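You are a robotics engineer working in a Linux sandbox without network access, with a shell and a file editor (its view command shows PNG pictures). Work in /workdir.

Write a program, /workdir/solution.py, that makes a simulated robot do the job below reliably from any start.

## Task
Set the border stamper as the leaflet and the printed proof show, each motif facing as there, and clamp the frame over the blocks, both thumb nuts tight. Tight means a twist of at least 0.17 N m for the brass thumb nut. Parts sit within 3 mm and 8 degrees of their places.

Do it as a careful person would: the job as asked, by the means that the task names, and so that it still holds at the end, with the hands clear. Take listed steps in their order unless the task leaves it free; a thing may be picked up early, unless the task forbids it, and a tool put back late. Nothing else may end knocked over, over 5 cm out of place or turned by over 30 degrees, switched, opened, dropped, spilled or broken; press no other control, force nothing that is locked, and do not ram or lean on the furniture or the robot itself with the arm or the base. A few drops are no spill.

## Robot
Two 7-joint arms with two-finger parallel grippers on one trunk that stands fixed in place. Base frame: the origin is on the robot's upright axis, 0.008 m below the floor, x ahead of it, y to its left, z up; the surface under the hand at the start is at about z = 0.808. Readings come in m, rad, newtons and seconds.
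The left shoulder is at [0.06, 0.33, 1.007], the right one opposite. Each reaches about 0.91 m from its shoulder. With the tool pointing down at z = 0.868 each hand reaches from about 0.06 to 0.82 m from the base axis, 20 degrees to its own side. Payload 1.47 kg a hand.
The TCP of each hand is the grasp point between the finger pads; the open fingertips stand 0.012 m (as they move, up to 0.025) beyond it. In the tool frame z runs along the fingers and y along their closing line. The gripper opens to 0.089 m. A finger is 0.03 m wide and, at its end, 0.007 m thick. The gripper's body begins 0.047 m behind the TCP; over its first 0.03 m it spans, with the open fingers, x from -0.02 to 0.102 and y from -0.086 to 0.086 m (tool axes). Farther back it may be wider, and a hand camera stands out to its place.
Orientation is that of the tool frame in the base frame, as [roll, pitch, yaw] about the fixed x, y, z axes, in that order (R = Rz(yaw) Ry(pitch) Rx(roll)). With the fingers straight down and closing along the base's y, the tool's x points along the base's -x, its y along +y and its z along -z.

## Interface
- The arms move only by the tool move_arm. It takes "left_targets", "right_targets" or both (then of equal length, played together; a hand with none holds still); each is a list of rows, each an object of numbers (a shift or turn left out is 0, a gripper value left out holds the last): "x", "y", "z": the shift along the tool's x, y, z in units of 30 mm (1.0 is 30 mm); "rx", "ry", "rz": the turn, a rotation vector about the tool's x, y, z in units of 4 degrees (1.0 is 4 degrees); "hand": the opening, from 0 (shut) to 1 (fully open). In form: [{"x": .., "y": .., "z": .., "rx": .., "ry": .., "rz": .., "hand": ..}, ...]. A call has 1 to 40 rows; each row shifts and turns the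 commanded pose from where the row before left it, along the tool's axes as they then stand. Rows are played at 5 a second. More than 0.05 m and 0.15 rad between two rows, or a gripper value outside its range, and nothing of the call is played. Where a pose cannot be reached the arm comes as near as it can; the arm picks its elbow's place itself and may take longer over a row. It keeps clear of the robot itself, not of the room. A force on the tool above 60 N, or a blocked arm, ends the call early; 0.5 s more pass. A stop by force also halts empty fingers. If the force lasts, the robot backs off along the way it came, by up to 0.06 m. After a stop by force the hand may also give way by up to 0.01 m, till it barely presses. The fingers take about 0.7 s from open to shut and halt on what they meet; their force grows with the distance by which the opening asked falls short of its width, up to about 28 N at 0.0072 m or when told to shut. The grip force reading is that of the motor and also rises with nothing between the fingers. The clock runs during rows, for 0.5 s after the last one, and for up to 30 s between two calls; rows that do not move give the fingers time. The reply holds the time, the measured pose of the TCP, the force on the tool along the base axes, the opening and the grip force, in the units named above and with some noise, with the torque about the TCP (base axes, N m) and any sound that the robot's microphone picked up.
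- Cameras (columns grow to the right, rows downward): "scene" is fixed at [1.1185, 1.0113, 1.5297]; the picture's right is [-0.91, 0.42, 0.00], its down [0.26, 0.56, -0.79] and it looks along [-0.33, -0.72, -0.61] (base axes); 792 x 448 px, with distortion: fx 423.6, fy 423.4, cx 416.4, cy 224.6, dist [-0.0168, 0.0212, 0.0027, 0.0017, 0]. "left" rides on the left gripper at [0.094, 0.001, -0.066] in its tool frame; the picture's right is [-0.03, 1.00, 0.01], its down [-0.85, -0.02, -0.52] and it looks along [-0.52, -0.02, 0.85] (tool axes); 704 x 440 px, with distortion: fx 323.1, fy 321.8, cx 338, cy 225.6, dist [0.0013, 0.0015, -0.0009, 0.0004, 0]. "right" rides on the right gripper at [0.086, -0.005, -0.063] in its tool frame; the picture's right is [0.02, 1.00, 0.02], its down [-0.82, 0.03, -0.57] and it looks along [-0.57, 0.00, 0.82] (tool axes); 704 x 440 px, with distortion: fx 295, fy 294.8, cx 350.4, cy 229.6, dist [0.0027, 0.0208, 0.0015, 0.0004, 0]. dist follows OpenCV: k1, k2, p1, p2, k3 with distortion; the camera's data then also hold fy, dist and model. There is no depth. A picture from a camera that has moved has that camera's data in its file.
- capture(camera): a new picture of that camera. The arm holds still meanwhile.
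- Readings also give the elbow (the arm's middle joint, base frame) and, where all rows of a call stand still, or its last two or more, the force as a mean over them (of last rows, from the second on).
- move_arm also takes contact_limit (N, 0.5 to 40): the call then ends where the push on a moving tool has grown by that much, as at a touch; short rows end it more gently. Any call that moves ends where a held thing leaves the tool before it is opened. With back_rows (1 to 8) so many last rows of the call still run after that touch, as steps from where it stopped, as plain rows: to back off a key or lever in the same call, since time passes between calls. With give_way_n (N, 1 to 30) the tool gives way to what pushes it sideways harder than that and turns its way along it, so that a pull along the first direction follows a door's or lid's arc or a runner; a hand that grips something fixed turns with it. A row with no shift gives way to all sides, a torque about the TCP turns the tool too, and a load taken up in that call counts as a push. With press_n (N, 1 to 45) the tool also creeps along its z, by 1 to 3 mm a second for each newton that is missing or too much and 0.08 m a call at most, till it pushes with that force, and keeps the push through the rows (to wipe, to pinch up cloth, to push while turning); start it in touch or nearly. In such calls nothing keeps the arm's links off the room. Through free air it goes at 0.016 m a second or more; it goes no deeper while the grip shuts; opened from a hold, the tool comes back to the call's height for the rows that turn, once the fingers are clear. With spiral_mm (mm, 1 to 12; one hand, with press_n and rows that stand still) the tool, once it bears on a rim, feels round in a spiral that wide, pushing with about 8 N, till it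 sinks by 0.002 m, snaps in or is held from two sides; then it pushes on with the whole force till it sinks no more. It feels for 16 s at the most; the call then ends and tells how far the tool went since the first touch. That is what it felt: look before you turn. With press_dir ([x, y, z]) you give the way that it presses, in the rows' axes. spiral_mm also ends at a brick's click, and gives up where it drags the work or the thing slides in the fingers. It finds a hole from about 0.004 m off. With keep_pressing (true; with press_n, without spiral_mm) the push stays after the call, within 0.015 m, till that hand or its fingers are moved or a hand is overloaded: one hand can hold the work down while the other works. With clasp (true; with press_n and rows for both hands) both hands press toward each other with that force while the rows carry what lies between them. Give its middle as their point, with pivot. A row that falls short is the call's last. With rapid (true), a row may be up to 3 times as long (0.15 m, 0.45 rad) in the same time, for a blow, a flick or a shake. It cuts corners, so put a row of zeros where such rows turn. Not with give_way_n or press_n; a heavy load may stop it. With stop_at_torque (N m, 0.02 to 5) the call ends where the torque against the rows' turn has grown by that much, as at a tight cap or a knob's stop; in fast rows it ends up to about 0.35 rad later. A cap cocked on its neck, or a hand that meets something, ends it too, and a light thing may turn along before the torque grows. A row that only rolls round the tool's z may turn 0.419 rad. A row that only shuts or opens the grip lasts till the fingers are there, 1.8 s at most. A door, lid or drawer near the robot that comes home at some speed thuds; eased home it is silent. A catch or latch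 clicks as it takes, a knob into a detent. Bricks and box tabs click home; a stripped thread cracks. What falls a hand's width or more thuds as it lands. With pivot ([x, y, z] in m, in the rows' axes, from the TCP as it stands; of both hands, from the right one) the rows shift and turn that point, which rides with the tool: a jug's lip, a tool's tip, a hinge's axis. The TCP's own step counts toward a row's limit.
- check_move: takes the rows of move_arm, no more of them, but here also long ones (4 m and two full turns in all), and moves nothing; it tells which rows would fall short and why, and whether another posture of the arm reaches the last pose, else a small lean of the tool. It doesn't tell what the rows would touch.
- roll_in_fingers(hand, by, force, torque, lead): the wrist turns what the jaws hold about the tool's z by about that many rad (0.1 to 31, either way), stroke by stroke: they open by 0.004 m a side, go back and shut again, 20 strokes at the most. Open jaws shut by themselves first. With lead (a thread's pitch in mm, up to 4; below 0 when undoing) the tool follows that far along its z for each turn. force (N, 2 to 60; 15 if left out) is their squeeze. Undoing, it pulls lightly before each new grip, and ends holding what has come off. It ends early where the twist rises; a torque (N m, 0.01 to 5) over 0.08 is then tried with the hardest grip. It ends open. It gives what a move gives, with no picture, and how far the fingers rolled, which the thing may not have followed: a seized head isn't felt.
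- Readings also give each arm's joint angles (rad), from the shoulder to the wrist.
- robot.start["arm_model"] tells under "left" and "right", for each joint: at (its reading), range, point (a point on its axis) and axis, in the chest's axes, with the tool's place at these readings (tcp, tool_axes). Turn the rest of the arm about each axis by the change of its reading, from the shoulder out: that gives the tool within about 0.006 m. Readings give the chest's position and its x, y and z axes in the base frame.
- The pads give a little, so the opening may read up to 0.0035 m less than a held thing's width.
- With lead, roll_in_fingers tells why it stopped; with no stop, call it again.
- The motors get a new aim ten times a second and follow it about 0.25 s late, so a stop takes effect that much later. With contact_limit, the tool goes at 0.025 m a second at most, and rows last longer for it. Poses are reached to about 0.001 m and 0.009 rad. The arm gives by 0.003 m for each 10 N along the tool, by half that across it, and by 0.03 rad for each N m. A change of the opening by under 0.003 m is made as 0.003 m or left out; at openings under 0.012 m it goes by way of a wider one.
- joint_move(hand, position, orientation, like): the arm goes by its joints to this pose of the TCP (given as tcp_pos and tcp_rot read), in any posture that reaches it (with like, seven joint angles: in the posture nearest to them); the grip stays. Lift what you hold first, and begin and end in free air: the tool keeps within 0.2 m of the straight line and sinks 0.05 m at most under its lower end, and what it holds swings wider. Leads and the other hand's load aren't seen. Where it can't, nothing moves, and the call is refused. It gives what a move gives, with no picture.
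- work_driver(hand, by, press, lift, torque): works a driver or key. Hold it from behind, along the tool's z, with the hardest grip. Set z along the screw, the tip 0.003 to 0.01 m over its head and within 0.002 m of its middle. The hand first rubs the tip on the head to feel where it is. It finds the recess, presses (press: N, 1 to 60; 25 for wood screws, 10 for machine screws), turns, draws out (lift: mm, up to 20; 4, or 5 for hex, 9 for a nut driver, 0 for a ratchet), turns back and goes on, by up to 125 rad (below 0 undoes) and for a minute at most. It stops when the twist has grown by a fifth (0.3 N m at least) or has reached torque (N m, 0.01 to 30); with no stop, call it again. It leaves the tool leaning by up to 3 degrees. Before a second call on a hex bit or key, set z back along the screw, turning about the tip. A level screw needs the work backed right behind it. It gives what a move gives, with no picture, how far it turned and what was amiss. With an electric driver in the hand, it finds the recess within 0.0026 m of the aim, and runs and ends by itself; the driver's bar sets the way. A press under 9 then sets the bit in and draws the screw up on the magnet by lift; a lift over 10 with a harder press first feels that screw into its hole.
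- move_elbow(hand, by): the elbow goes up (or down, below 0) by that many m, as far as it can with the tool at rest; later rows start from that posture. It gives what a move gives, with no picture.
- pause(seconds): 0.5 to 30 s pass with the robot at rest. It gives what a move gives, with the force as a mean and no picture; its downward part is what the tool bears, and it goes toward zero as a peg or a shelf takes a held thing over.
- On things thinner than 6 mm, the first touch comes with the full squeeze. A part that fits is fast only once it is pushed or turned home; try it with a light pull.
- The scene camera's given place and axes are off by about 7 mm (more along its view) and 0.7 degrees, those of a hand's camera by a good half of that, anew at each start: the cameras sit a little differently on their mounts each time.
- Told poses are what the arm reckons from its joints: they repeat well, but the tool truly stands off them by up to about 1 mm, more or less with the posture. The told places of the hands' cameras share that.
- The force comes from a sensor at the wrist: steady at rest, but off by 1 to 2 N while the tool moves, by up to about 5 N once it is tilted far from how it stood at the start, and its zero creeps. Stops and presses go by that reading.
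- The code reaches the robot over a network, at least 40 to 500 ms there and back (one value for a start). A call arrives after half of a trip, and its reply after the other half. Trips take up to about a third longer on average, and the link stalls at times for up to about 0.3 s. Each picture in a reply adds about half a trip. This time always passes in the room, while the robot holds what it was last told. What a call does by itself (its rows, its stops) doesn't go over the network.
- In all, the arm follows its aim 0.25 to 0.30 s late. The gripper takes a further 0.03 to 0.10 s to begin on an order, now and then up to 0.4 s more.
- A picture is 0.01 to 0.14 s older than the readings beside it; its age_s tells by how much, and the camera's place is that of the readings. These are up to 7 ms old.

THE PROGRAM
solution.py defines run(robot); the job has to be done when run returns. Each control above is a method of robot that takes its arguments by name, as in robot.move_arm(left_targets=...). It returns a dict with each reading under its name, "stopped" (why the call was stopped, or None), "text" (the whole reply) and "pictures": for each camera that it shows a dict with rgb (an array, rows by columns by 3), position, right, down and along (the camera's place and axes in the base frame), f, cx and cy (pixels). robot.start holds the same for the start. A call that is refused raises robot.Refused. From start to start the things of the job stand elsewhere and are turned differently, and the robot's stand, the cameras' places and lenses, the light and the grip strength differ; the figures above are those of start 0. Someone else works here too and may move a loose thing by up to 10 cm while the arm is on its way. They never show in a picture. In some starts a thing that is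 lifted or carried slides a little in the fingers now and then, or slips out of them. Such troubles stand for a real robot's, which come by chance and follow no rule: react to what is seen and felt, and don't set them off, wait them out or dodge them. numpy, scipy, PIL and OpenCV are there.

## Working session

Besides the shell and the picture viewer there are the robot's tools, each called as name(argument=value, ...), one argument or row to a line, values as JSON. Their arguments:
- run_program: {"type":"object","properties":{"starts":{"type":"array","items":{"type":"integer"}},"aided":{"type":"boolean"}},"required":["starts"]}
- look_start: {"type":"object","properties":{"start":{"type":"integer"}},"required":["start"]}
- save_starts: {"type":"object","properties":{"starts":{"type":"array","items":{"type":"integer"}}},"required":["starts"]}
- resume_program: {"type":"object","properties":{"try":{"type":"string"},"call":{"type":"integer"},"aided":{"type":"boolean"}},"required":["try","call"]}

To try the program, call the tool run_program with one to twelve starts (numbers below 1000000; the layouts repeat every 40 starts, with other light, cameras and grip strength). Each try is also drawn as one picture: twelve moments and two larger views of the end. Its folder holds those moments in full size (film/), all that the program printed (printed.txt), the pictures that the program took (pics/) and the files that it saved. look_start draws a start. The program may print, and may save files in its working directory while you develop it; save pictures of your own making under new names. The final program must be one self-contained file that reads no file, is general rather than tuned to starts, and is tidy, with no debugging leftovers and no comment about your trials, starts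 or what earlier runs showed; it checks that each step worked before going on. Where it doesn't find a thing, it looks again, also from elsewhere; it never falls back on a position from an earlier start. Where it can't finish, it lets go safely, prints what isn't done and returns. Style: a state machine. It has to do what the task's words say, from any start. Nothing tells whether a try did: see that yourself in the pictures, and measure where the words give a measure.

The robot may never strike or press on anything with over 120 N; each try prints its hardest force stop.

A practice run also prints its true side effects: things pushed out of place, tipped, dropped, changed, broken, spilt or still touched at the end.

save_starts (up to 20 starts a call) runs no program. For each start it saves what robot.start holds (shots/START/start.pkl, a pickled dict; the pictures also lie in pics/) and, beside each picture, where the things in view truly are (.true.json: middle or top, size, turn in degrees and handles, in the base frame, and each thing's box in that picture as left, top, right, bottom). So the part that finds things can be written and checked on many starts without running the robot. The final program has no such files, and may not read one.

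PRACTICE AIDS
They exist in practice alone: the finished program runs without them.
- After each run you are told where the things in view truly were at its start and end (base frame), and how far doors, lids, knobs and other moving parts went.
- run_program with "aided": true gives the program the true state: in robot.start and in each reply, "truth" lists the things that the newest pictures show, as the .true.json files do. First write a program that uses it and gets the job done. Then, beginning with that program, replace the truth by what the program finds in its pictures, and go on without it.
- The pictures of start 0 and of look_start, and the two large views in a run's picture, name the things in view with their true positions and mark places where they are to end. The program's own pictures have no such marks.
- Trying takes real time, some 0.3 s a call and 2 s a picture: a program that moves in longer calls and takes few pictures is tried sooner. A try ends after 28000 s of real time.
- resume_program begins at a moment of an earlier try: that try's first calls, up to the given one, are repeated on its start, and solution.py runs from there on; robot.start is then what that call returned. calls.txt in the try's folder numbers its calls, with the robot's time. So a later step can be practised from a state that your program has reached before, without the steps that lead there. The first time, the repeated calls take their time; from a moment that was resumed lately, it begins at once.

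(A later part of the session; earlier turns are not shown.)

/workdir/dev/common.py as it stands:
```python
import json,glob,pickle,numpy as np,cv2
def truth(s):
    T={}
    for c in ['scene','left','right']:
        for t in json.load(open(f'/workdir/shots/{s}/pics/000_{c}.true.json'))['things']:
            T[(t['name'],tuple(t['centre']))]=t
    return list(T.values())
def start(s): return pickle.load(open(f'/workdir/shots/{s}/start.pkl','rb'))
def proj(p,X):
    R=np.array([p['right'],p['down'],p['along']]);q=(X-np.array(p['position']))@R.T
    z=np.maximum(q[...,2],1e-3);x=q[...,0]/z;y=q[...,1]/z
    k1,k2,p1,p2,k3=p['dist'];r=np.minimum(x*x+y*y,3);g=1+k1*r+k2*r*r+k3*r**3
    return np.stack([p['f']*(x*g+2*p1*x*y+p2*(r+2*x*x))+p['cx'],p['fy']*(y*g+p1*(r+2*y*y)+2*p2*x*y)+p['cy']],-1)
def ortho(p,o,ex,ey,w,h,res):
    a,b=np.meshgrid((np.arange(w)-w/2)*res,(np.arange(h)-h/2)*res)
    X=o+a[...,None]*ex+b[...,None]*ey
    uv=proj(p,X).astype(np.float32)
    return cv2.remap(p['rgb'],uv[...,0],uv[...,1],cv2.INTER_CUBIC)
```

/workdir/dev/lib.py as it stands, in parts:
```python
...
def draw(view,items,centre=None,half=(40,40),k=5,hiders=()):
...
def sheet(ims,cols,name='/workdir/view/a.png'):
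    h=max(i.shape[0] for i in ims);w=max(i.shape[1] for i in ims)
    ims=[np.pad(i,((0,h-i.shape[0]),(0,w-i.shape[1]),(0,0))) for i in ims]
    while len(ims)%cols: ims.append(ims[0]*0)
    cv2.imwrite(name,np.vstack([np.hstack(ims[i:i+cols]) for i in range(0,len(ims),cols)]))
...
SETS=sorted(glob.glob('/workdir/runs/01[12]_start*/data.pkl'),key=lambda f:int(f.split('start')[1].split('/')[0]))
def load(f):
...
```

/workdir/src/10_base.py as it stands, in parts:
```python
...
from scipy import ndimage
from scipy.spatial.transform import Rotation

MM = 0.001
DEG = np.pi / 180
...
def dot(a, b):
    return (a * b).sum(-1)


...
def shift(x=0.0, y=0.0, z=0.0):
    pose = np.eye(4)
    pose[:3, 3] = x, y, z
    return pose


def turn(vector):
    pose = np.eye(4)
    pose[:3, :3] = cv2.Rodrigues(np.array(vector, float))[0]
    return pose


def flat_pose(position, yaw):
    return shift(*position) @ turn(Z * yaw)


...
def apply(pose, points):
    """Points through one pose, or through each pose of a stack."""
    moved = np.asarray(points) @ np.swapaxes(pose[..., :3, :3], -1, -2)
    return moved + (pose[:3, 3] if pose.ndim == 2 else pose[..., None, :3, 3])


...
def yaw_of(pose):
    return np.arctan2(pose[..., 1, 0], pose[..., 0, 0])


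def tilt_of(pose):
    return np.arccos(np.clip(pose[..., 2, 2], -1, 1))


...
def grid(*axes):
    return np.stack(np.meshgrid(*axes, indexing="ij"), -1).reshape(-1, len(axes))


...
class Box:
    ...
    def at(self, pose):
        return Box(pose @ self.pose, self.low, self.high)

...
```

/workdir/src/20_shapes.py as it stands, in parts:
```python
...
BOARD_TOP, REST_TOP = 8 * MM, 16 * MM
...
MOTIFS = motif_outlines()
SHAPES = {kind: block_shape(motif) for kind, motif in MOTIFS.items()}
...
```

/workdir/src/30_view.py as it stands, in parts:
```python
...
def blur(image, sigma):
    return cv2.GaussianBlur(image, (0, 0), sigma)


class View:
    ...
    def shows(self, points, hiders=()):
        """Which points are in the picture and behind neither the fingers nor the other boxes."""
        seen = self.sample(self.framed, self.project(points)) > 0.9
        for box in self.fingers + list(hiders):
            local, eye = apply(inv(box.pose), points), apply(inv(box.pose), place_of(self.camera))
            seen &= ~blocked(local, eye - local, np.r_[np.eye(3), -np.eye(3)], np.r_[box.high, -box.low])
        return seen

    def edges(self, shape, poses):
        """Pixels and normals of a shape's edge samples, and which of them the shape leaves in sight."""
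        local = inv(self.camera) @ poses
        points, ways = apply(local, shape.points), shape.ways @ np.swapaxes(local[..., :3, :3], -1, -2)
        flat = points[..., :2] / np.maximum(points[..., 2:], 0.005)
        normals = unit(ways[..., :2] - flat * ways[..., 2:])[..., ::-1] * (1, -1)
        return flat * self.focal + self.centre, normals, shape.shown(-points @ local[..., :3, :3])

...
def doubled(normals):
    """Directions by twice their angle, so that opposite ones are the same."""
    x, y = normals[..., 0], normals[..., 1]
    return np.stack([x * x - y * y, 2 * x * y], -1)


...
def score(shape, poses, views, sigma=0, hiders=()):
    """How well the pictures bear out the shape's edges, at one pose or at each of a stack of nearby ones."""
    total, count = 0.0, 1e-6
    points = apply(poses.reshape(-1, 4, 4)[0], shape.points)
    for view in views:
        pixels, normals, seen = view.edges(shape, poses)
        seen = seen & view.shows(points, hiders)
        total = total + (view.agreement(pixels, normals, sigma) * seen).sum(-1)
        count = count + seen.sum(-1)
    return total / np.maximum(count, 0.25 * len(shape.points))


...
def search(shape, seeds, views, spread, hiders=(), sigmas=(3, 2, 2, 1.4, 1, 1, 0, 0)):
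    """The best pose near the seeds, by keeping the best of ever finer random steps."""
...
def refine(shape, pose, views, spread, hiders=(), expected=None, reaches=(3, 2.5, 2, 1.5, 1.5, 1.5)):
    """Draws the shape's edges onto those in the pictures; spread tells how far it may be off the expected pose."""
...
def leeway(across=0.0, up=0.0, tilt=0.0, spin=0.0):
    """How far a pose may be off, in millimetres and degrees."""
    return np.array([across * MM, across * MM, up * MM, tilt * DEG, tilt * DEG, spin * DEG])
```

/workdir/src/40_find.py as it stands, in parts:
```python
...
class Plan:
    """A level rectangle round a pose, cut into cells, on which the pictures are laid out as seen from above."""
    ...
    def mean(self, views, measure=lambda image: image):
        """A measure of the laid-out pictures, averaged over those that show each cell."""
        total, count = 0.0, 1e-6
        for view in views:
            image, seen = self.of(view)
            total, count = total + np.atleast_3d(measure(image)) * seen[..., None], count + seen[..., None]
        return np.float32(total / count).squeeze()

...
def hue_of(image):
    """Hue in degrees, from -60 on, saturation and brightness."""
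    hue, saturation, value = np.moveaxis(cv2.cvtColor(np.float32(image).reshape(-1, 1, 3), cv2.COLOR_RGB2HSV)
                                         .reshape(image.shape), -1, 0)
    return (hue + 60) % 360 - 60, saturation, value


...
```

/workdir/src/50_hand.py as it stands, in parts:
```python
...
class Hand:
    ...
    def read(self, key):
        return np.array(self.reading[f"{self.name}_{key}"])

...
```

View /workdir/view/a.png

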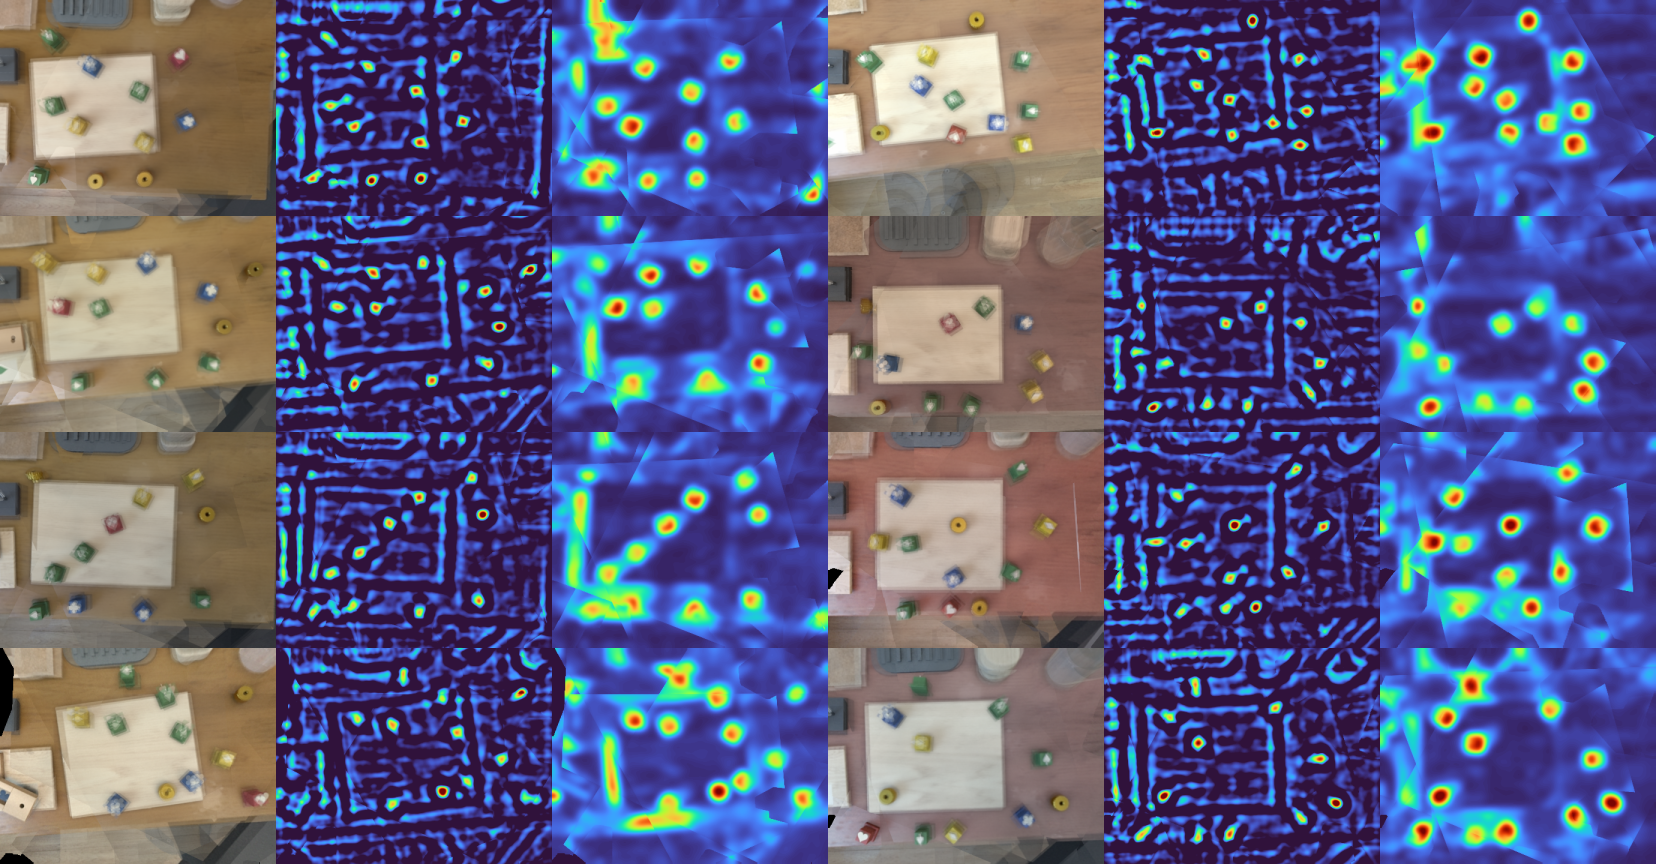

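```bash
cd /workdir; cat >> src/40_find.py <<'E'
def peaks(values, apart, least):
    """Rows and columns of the local maxima, the highest first."""
    found = np.argwhere((values == ndimage.maximum_filter(values, apart)) & (values > least))
    return [tuple(cell) for cell in found[np.argsort(-values[tuple(found.T)])]]


def kinds_by_colour(colours):
    """The kinds of part that the most vivid of the colours suggest."""
    hue, saturation, value = hue_of(colours.reshape(-1, 3))
    vivid = saturation * np.sqrt(value)
    hue = np.median(hue[vivid >= np.median(vivid)])
    return ("heart",) if not 20 < hue < 280 else ("diamond", "nut") if hue < 75 else ("leaf",) if hue < 180 else ("flower",)


def quarter_turns(pose):
    return [pose @ turn(Z * k * np.pi / 2) for k in range(4)]


def best_fit(kind, poses, views, spread, hiders=()):
    shape = SHAPES[kind]
    fits = [refine(shape, pose, views, spread, hiders) for pose in poses]
    return max((Thing(kind, pose, score(shape, pose, views, 0, hiders)) for pose in fits), key=Thing.merit)


def locate(kind, seeds, views, spread, hiders=()):
    """The thing of that kind that fits best near the seeds."""
    pose = search(SHAPES[kind], seeds, views, spread, hiders)
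    return best_fit(kind, quarter_turns(pose) if kind in MOTIFS else [pose], views, spread, hiders)


def identify(spot, kinds, views, table, hiders):
    """The part that fits best at a spot: standing, or failing that lying any way."""
    standing = [flat_pose((*spot[:2], table + z), yaw) for z in (0, BOARD_TOP) for yaw in np.arange(24) * 15 * DEG]
    found = [locate(kind, standing, views, leeway(3, 2, 3, 6), hiders) for kind in kinds]
    if max(map(Thing.merit, found)) < 0.58:
        for kind in kinds:
            lying = [shift(*spot) @ turn(Z * way) @ turn(Y * tilt) @ turn(Z * spin) @ shift(*-SHAPES[kind].middle)
                     for tilt in np.array([25, 50, 100, 140, 180]) * DEG
                     for way in np.arange(18) * 20 * DEG
                     for spin in np.arange(3 if tilt < 1 and kind != "nut" else 1) * 30 * DEG]
            for group in np.array_split(np.array(lying), 3):
                found.append(locate(kind, group, views, leeway(3, 3, 10, 10), hiders))
    return max(found, key=Thing.merit)


def find_parts(views, centre, length, width, hiders=()):
    """The blocks and nuts in a rectangle of the table round a pose."""
    plan = Plan(centre @ shift(z=18 * MM), length, width, MM)
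    image = plan.mean(views)
    signs = blur(plan.mean(views, roundness).clip(0, None), 2) + plan.mean(views, oddness)
    parts = []
    for row, column in peaks(signs * (blur(hue_of(image)[1], 5) > 0.12), 21, 0.17)[:30]:
        spot = plan.points[row, column]
        if any(np.linalg.norm(spot - part.middle) < 22 * MM for part in parts):
            continue
        kinds = kinds_by_colour(cv2.getRectSubPix(image, (17, 17), (float(column), float(row))))
        part = identify(spot, kinds, [view for view in views if view.shows(spot)], centre[2, 3], hiders)
        if part.fit > LEAST_FIT and all(np.linalg.norm(part.middle - other.middle) > 18 * MM for other in parts):
            parts.append(part)
    return parts


E
cat >> src/20_shapes.py <<'E'
LEAST_FIT = 0.25


@dataclass(eq=False)
class Thing:
    kind: str
    pose: np.ndarray
    fit: float = 1.0

    def merit(self):
        return self.fit

    @property
    def middle(self):
        return apply(self.pose, SHAPES[self.kind].middle)


E
cd dev; cat > t_parts.py <<'E'
from lib import *
ims=[]
for f in SETS[int(sys.argv[1])::2]:
    s,V,T,K=load(f);B=K['bed']
    for h in 'rl':
        vs=V.get(('parts',h),[]);vs=[vs[0],vs[1],vs[3]] if len(vs)>3 else vs;t0=time.time()
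        P=find_parts(vs,B@shift(.38,-.07),.5,.4);out=[];used=[]
        for t in T:
            if t['kind'] not in list(MOTIFS)+['nut']: continue
            c=np.array(t['centre']);cen=lambda p:apply(p.pose,Z*t['size'][2]/2);p=min(P,key=lambda p:np.linalg.norm(cen(p)-c));d=np.linalg.norm(cen(p)-c)
            sym={'leaf':360,'heart':360,'diamond':180,'flower':90,'nut':1}[t['kind']];dy=(yaw_of(p.pose)/DEG-t['yaw']+sym/2)%sym-sym/2
            n=sum(bool(v.shows(c)) for v in vs)
            if d>.015: out.append(f"MISS {t['kind']} t{t['tilt']} n{n}");ims+=[draw(v,[],c,(28,28),3) for v in vs[:2]];continue
            used.append(p)
            if d>.003 or p.kind!=t['kind'] or abs(dy)>6 and t['tilt']<60 or abs(tilt_of(p.pose)/DEG-t['tilt'])>6:
                out.append(f"BAD {t['kind']}/{p.kind} {p.fit:.2f} d{d*1e3:.0f} y{dy:.0f} t{t['tilt']}/{tilt_of(p.pose)/DEG:.0f} n{n}");ims+=[draw(v,[(SHAPES[p.kind],p.pose)],c,(28,28),3) for v in vs[:2]]
        print(s,h,len(vs),f'{time.time()-t0:.0f}s',np.sort([p.fit for p in used])[:3].round(2),'false',np.sort([p.fit for p in P if p not in used])[::-1][:3].round(2),out,flush=True)
if ims: sheet(ims,8,f'/workdir/view/p{sys.argv[1]}.png')
E
export OMP_NUM_THREADS=1 OPENBLAS_NUM_THREADS=1; timeout 550 python t_parts.py 0 > o0 2>&1 & timeout 550 python t_parts.py 1 > o1 2>&1; wait; cat o0 o1
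```

```text
0 r 3 40s [0.54 0.54 0.55] false [0.58 0.45 0.45] ['MISS leaf t0 n0']
0 l 3 42s [0.48 0.48 0.49] false [0.64 0.55 0.53] ['BAD leaf/leaf 0.49 d8 y-1 t0/3 n2']
2 r 3 21s [0.52 0.53 0.54] false [0.56 0.48 0.46] ['MISS leaf t0 n2', 'BAD flower/flower 0.58 d14 y1 t0/170 n3', 'BAD heart/heart 0.52 d13 y90 t0/175 n3', 'BAD flower/flower 0.54 d15 y0 t0/163 n3']
2 l 3 34s [0.46 0.46 0.47] false [0.52 0.49 0.37] ['BAD leaf/leaf 0.50 d4 y0 t0/1 n2', 'BAD flower/flower 0.48 d14 y-0 t0/172 n3', 'BAD leaf/leaf 0.51 d13 y-90 t0/176 n3', 'BAD heart/heart 0.46 d13 y-177 t0/163 n3', 'BAD diamond/diamond 0.47 d11 y-90 t0/172 n3', 'BAD leaf/leaf 0.47 d9 y-180 t0/158 n3', 'BAD flower/flower 0.50 d15 y0 t0/173 n3', 'BAD leaf/leaf 0.46 d6 y0 t0/1 n3', 'BAD nut/nut 0.57 d4 y0 t0/16 n3']
7 r 3 31s [0.51 0.53 0.54] false [0.49 0.43 0.42] []
7 l 3 19s [0.53 0.55 0.57] false [0.57 0.56 0.54] []
8 r 3 22s [0.37 0.43 0.45] false [0.47 0.43 0.42] ['BAD leaf/leaf 0.50 d3 y-0 t0/1 n3', 'BAD flower/flower 0.45 d12 y-3 t0/155 n2', 'BAD leaf/leaf 0.43 d4 y-87 t0/148 n2', 'BAD nut/nut 0.58 d3 y0 t0/2 n2', 'BAD nut/nut 0.68 d11 y0 t47/50 n1']
8 l 3 33s [0.51 0.51 0.52] false [0.55 0.53 0.5 ] ['MISS leaf t0 n3']
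12 r 3 39s [0.44 0.54 0.58] false [0.59 0.55 0.48] []
12 l 3 44s [0.42 0.42 0.45] false [0.5  0.45 0.37] ['BAD leaf/leaf 0.54 d5 y-0 t0/1 n2', 'BAD flower/flower 0.42 d4 y-3 t0/158 n3', 'BAD leaf/leaf 0.56 d10 y-1 t0/159 n3', 'BAD heart/heart 0.52 d12 y1 t0/176 n3', 'BAD leaf/leaf 0.47 d12 y-178 t0/156 n3', 'BAD nut/nut 0.64 d4 y0 t0/3 n3', 'MISS nut t49 n1']
20 r 3 34s [0.42 0.47 0.47] false [0.57 0.54 0.44] ['BAD leaf/leaf 0.55 d5 y1 t0/0 n2', 'BAD diamond/diamond 0.54 d3 y0 t0/1 n3', 'BAD leaf/leaf 0.42 d4 y1 t0/2 n2', 'MISS leaf t0 n3']
20 l 3 26s [0.59 0.6  0.64] false [0.53 0.52 0.49] ['BAD diamond/diamond 0.65 d3 y-0 t0/1 n2', 'BAD flower/flower 0.59 d13 y0 t0/153 n2']
27 r 3 43s [0.44 0.46 0.47] false [0.71 0.58 0.58] ['BAD heart/heart 0.44 d5 y-0 t0/3 n2', 'BAD diamond/diamond 0.53 d3 y0 t0/1 n3', 'BAD nut/nut 0.76 d3 y0 t0/2 n1']
27 l 3 30s [0.51 0.52 0.52] false [0.6  0.54 0.53] ['MISS flower t0 n3', 'BAD heart/heart 0.57 d4 y0 t0/1 n2', 'MISS flower t0 n3', 'BAD nut/nut 0.82 d4 y0 t0/2 n1']
1 r 3 16s [0.35 0.48 0.53] false [0.61 0.47] ['BAD nut/nut 0.35 d6 y0 t90/45 n3']
1 l 3 27s [0.41 0.47 0.53] false [0.59 0.58 0.47] ['MISS leaf t0 n3', 'BAD nut/nut 0.41 d5 y0 t90/50 n3']
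5 r 3 13s [0.53 0.55 0.56] false [0.39 0.38 0.36] []
5 l 3 18s [0.5  0.51 0.53] false [0.67 0.53 0.52] []
7 r 3 29s [0.5  0.51 0.51] false [0.5  0.5  0.47] ['BAD leaf/leaf 0.52 d3 y0 t0/1 n2', 'BAD nut/nut 0.71 d4 y-0 t0/3 n2']
7 l 3 27s [0.52 0.53 0.56] false [0.73 0.54 0.51] ['BAD diamond/diamond 0.65 d5 y-1 t0/3 n1', 'BAD heart/heart 0.53 d15 y90 t0/154 n3']
11 r 3 13s [0.54 0.55 0.58] false [0.45 0.4  0.39] ['MISS heart t0 n0']
11 l 3 20s [0.46 0.5  0.53] false [0.59 0.53 0.51] ['BAD heart/heart 0.50 d3 y0 t0/1 n2']
15 r 3 24s [0.44 0.47 0.48] false [0.54 0.48 0.42] ['BAD leaf/leaf 0.47 d4 y-0 t0/0 n2', 'BAD leaf/leaf 0.57 d4 y-0 t0/0 n3', 'BAD leaf/leaf 0.60 d4 y0 t0/1 n2', 'BAD nut/nut 0.77 d4 y0 t0/2 n1']
15 l 3 50s [0.47 0.52 0.54] false [0.56 0.56 0.49] ['BAD flower/flower 0.59 d15 y-2 t0/157 n3', 'MISS leaf t0 n3', 'MISS flower t0 n3']
24 r 3 32s [0.46 0.49 0.53] false [0.61 0.46 0.42] ['BAD flower/diamond 0.46 d2 y-1 t0/2 n2', 'BAD flower/flower 0.53 d15 y-2 t0/151 n3']
24 l 3 24s [0.43 0.44 0.51] false [0.62 0.55 0.48] ['MISS heart t0 n3']
```

View /workdir/view/p0.png

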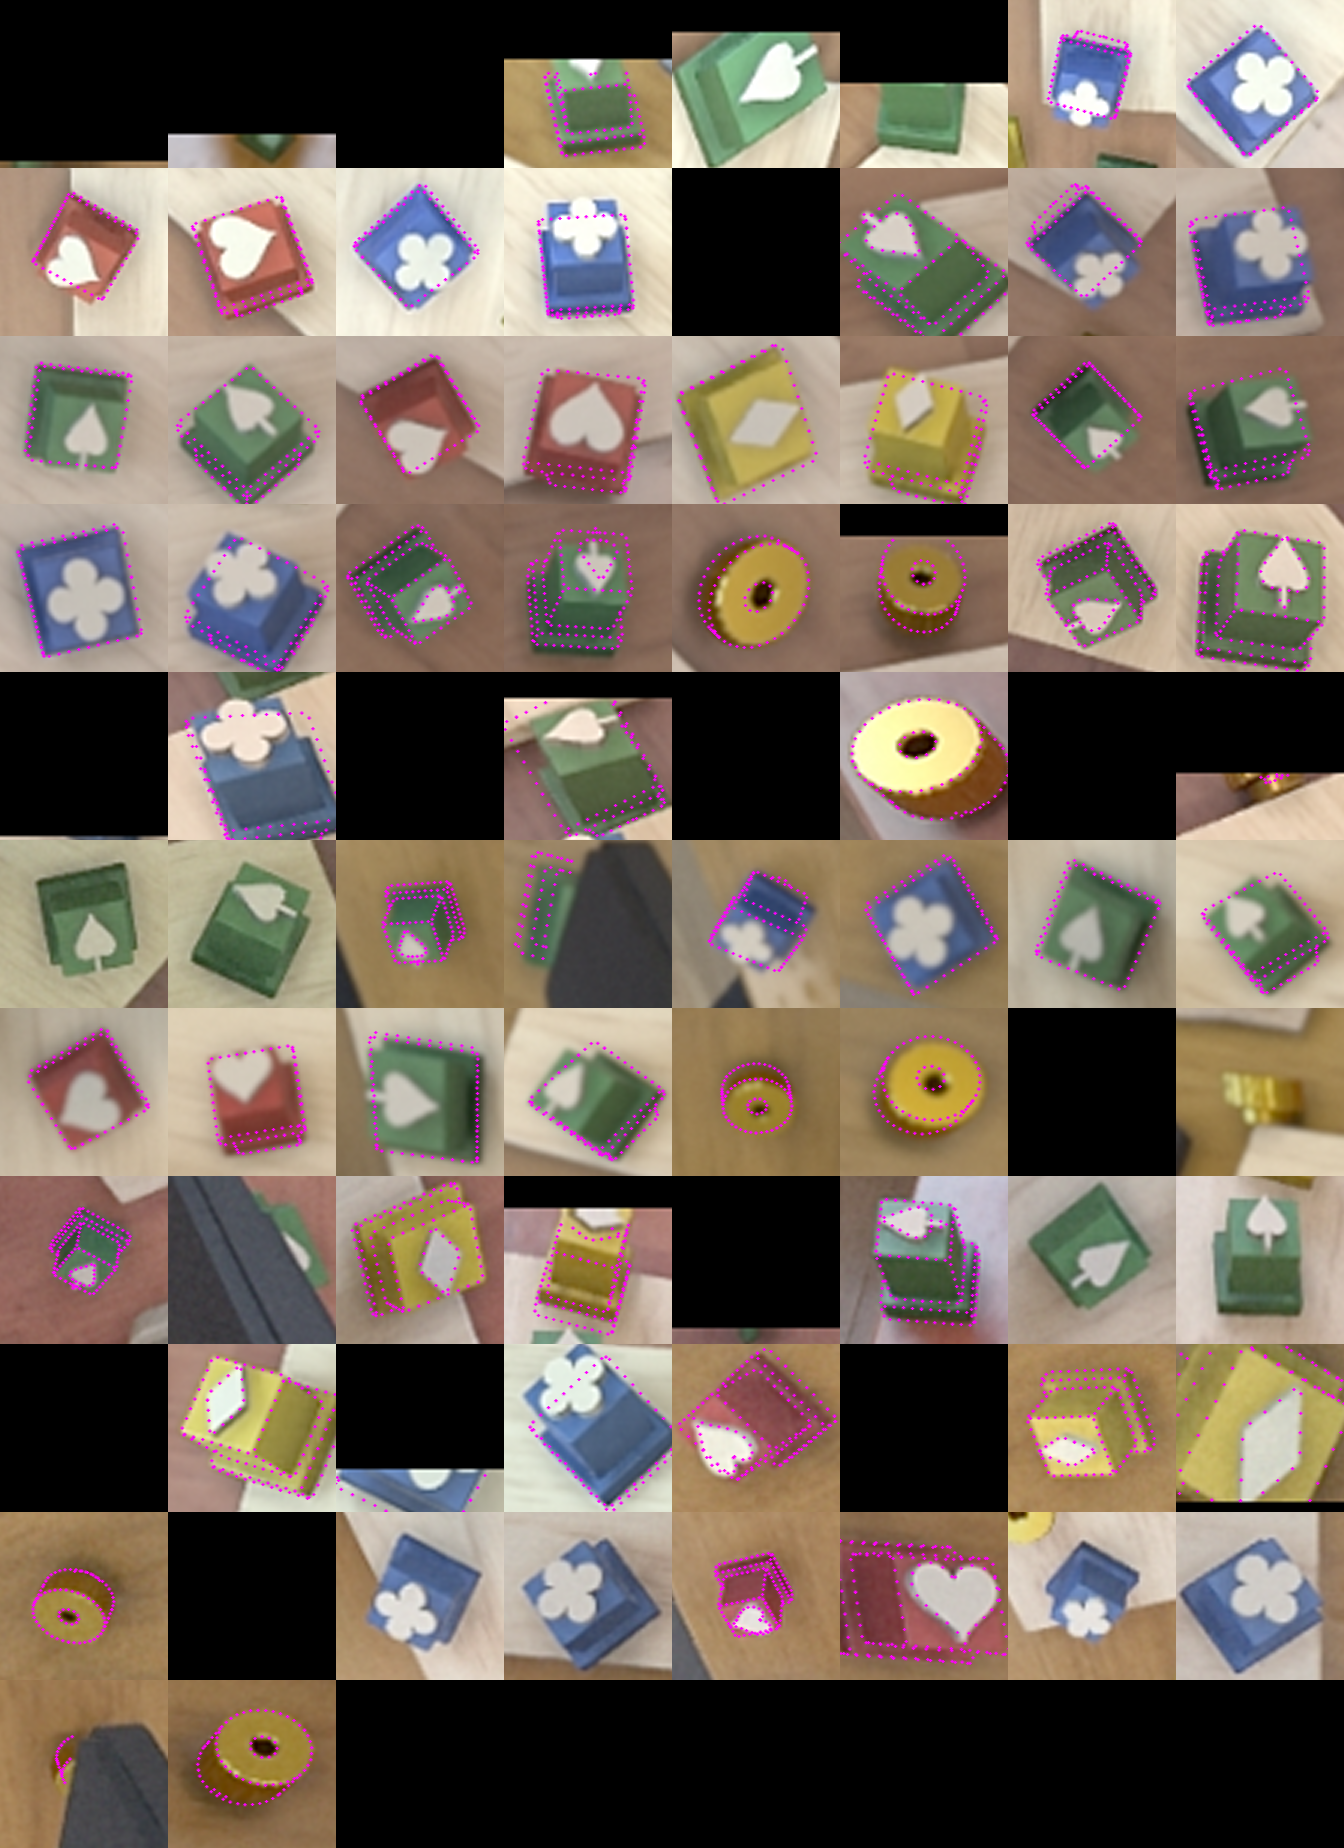

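```bash
cd /workdir; python - <<'E'
s=open('src/30_view.py').read()
s=s.replace('''    return total / np.maximum(count, 0.25 * len(shape.points))
''','''    return total / np.sqrt(count)


def likeness(shape, pose, views, hiders=()):
    """Correlation of the shape's edges with all edges within its outline; 0 if too little of it shows."""
    sums, share = np.full(3, 1e-9), 0.0
    for view in views:
        pixels, normals, seen = view.edges(shape, pose)
        shown = view.shows(apply(pose, shape.points), hiders)
        if (seen & shown).sum() < 0.1 * seen.sum():
            continue
        inside, outline = np.zeros(view.free.shape, np.uint8), cv2.convexHull(np.int32(pixels[seen & shown] + 0.5))
        cv2.polylines(cv2.fillConvexPoly(inside, outline, 1), [outline], True, 1, 3)
        rows, columns = np.nonzero(inside)
        spots = np.c_[columns, rows]
        nearest = np.flatnonzero(seen)[cKDTree(pixels[seen]).query(spots)[1]]
        drawn = doubled(normals[nearest]) * np.exp(-dot(spots - pixels[nearest], normals[nearest]) ** 2 / 4)[:, None]
        drawn, found = drawn[shown[nearest]], view.field[rows, columns][shown[nearest]]
        sums += (drawn * found).sum(), (drawn ** 2).sum(), (found ** 2).sum()
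        share += (seen & shown).sum() / seen.sum()
    return sums[0] / np.sqrt(sums[1] * max(sums[2], 0.5 * sums[1])) * min(share / 0.2, 1)
''')
open('src/30_view.py','w').write(s)
s=open('src/10_base.py').read()
s=s.replace("from scipy.spatial.transform","from scipy.spatial import cKDTree\nfrom scipy.spatial.transform")
open('src/10_base.py','w').write(s)
s=open('src/20_shapes.py').read()
s=s.replace('''    def merit(self):
        return self.fit

''','')
s=s.replace('''SHAPES[self.kind].middle)
''','''SHAPES[self.kind].middle)

    @property
    def points(self):
        return apply(self.pose, SHAPES[self.kind].points)

    @property
    def boxes(self):
        return [box.at(self.pose) for box in SHAPES[self.kind].boxes]
''')
open('src/20_shapes.py','w').write(s)
s=open('src/40_find.py').read()
a=s.index('def best_fit');b=s.index('def find_parts')
s=s[:a]+'''def best(things):
    return max(things, key=lambda thing: thing.fit)


def fitted(kind, pose, views, spread, hiders=(), expected=None):
    pose = refine(SHAPES[kind], pose, views, spread, hiders, expected)
    return Thing(kind, pose, likeness(SHAPES[kind], pose, views, hiders))


def locate(kind, seeds, views, spread, hiders=()):
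    """The thing of that kind that fits best near the seeds."""
    pose = search(SHAPES[kind], seeds, views, spread, hiders)
    return best(fitted(kind, turned, views, spread, hiders) for turned in quarter_turns(pose)[:4 if kind in MOTIFS else 1])


def identify(spot, kinds, views, table, hiders):
    """The part that fits best at a spot: standing, or failing that lying any way."""
    standing = [flat_pose((*spot[:2], table + z), yaw) for z in (0, BOARD_TOP) for yaw in np.arange(24) * 15 * DEG]
    found = best(locate(kind, standing, views, leeway(4, 1, 2, 6), hiders) for kind in kinds)
    if found.fit > GOOD_FIT:
        return found
    for kind, tilts in itertools.product(kinds, ((25, 50), (75, 100), (135, 180))):
        lying = [shift(*spot) @ turn(Z * way) @ turn(Y * tilt) @ turn(Z * spin) @ shift(*-SHAPES[kind].middle)
                 for tilt, way, spin in grid(tilts, np.arange(0, 360, 20), (0, 30, 60)) * DEG]
        part = locate(kind, lying, views, leeway(3, 3, 10, 10), hiders)
        if part.fit > found.fit + 0.03 and -5 * MM < part.points[:, 2].min() - table < 35 * MM:
            found = part
    return found


'''+s[b:]
open('src/40_find.py','w').write(s)
s=open('src/20_shapes.py').read()
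s=s.replace("LEAST_FIT = 0.25","LEAST_FIT, GOOD_FIT = 0.3, 0.62")
open('src/20_shapes.py','w').write(s)
s=open('dev/t_parts.py').read()
s=s.replace("if d>.003","if d>.005").replace("        print(s,h","        ims+=[draw(v,[(SHAPES[p.kind],p.pose)],p.middle,(28,28),3) for p in P if p not in used and p.fit>.47 for v in sorted(vs,key=lambda v:not v.shows(p.middle))[:2]]\n        print(s,h").replace("in vs[:2]]","in sorted(vs,key=lambda v:not v.shows(c))[:2]]")
open('dev/t_parts.py','w').write(s)
E
cd dev; cat > both.sh <<'E'
export OMP_NUM_THREADS=1 OPENBLAS_NUM_THREADS=1; timeout 560 python $1 0 > o0 2>&1 & timeout 560 python $1 1 > o1 2>&1; wait; cat o0 o1
E
sh both.sh t_parts.py; python -c "
import cv2,numpy as np
cv2.imwrite('../view/a.png',np.vstack([cv2.imread(f'../view/p{i}.png') for i in (0,1)]))"
```

```text
0 r 3 47s [0.64 0.66 0.7 ] false [0.54 0.5  0.43] ['MISS leaf t0 n0']
0 l 3 33s [0.62 0.64 0.65] false [0.68 0.55 0.51] ['BAD leaf/leaf 0.65 d7 y-2 t0/2 n2']
2 r 3 13s [0.62 0.63 0.68] false [0.58 0.46 0.38] ['BAD leaf/leaf 0.71 d13 y-0 t0/1 n2']
2 l 3 26s [0.53 0.57 0.57] false [0.45 0.35 0.34] []
7 r 3 26s [0.69 0.7  0.7 ] false [0.56 0.47 0.45] []
7 l 3 22s [0.64 0.7  0.71] false [0.65 0.5  0.48] []
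8 r 3 20s [0.48 0.53 0.55] false [0.66 0.39 0.37] ['MISS nut t47 n1']
8 l 3 19s [0.59 0.63 0.63] false [0.49 0.44 0.41] []
12 r 3 33s [0.34 0.69 0.69] false [0.49 0.48 0.47] []
12 l 3 37s [0.46 0.56 0.62] false [0.45 0.43 0.41] ['BAD leaf/leaf 0.74 d6 y0 t0/1 n2', 'BAD nut/diamond 0.46 d14 y0 t49/128 n1']
20 r 3 23s [0.6  0.6  0.61] false [0.48 0.39 0.34] ['BAD leaf/leaf 0.76 d5 y1 t0/1 n2']
20 l 3 22s [0.65 0.72 0.72] false [0.5  0.43 0.43] []
27 r 3 42s [0.57 0.59 0.6 ] false [0.51 0.5  0.47] []
27 l 3 32s [0.64 0.64 0.65] false [0.57 0.41 0.39] []
1 r 3 17s [0.56 0.62 0.67] false [0.48 0.48 0.37] []
1 l 3 28s [0.55 0.64 0.67] false [0.55 0.49 0.31] []
5 r 3 20s [0.67 0.68 0.7 ] false [0.42 0.39 0.34] []
5 l 3 15s [0.67 0.67 0.68] false [0.56 0.53 0.52] ['BAD diamond/diamond 0.67 d2 y1 t22/14 n3']
7 r 3 28s [0.65 0.68 0.68] false [0.53 0.49 0.46] []
7 l 3 21s [0.64 0.7  0.7 ] false [0.65 0.62 0.51] []
11 r 3 11s [0.66 0.72 0.72] false [0.37 0.37 0.36] ['MISS heart t0 n0']
11 l 3 16s [0.61 0.64 0.67] false [0.54 0.46 0.44] ['BAD heart/heart 0.64 d7 y-2 t0/3 n2']
15 r 3 22s [0.61 0.63 0.64] false [0.44 0.41 0.4 ] ['BAD diamond/diamond 0.66 d2 y1 t19/13 n3']
15 l 3 47s [0.64 0.68 0.68] false [0.52 0.45 0.4 ] ['BAD diamond/diamond 0.68 d3 y1 t19/11 n3']
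24 r 3 17s [0.64 0.68 0.68] false [0.59 0.58 0.41] ['BAD flower/diamond 0.64 d2 y-1 t0/2 n2']
24 l 3 16s [0.61 0.63 0.66] false [0.5  0.47 0.41] []
```

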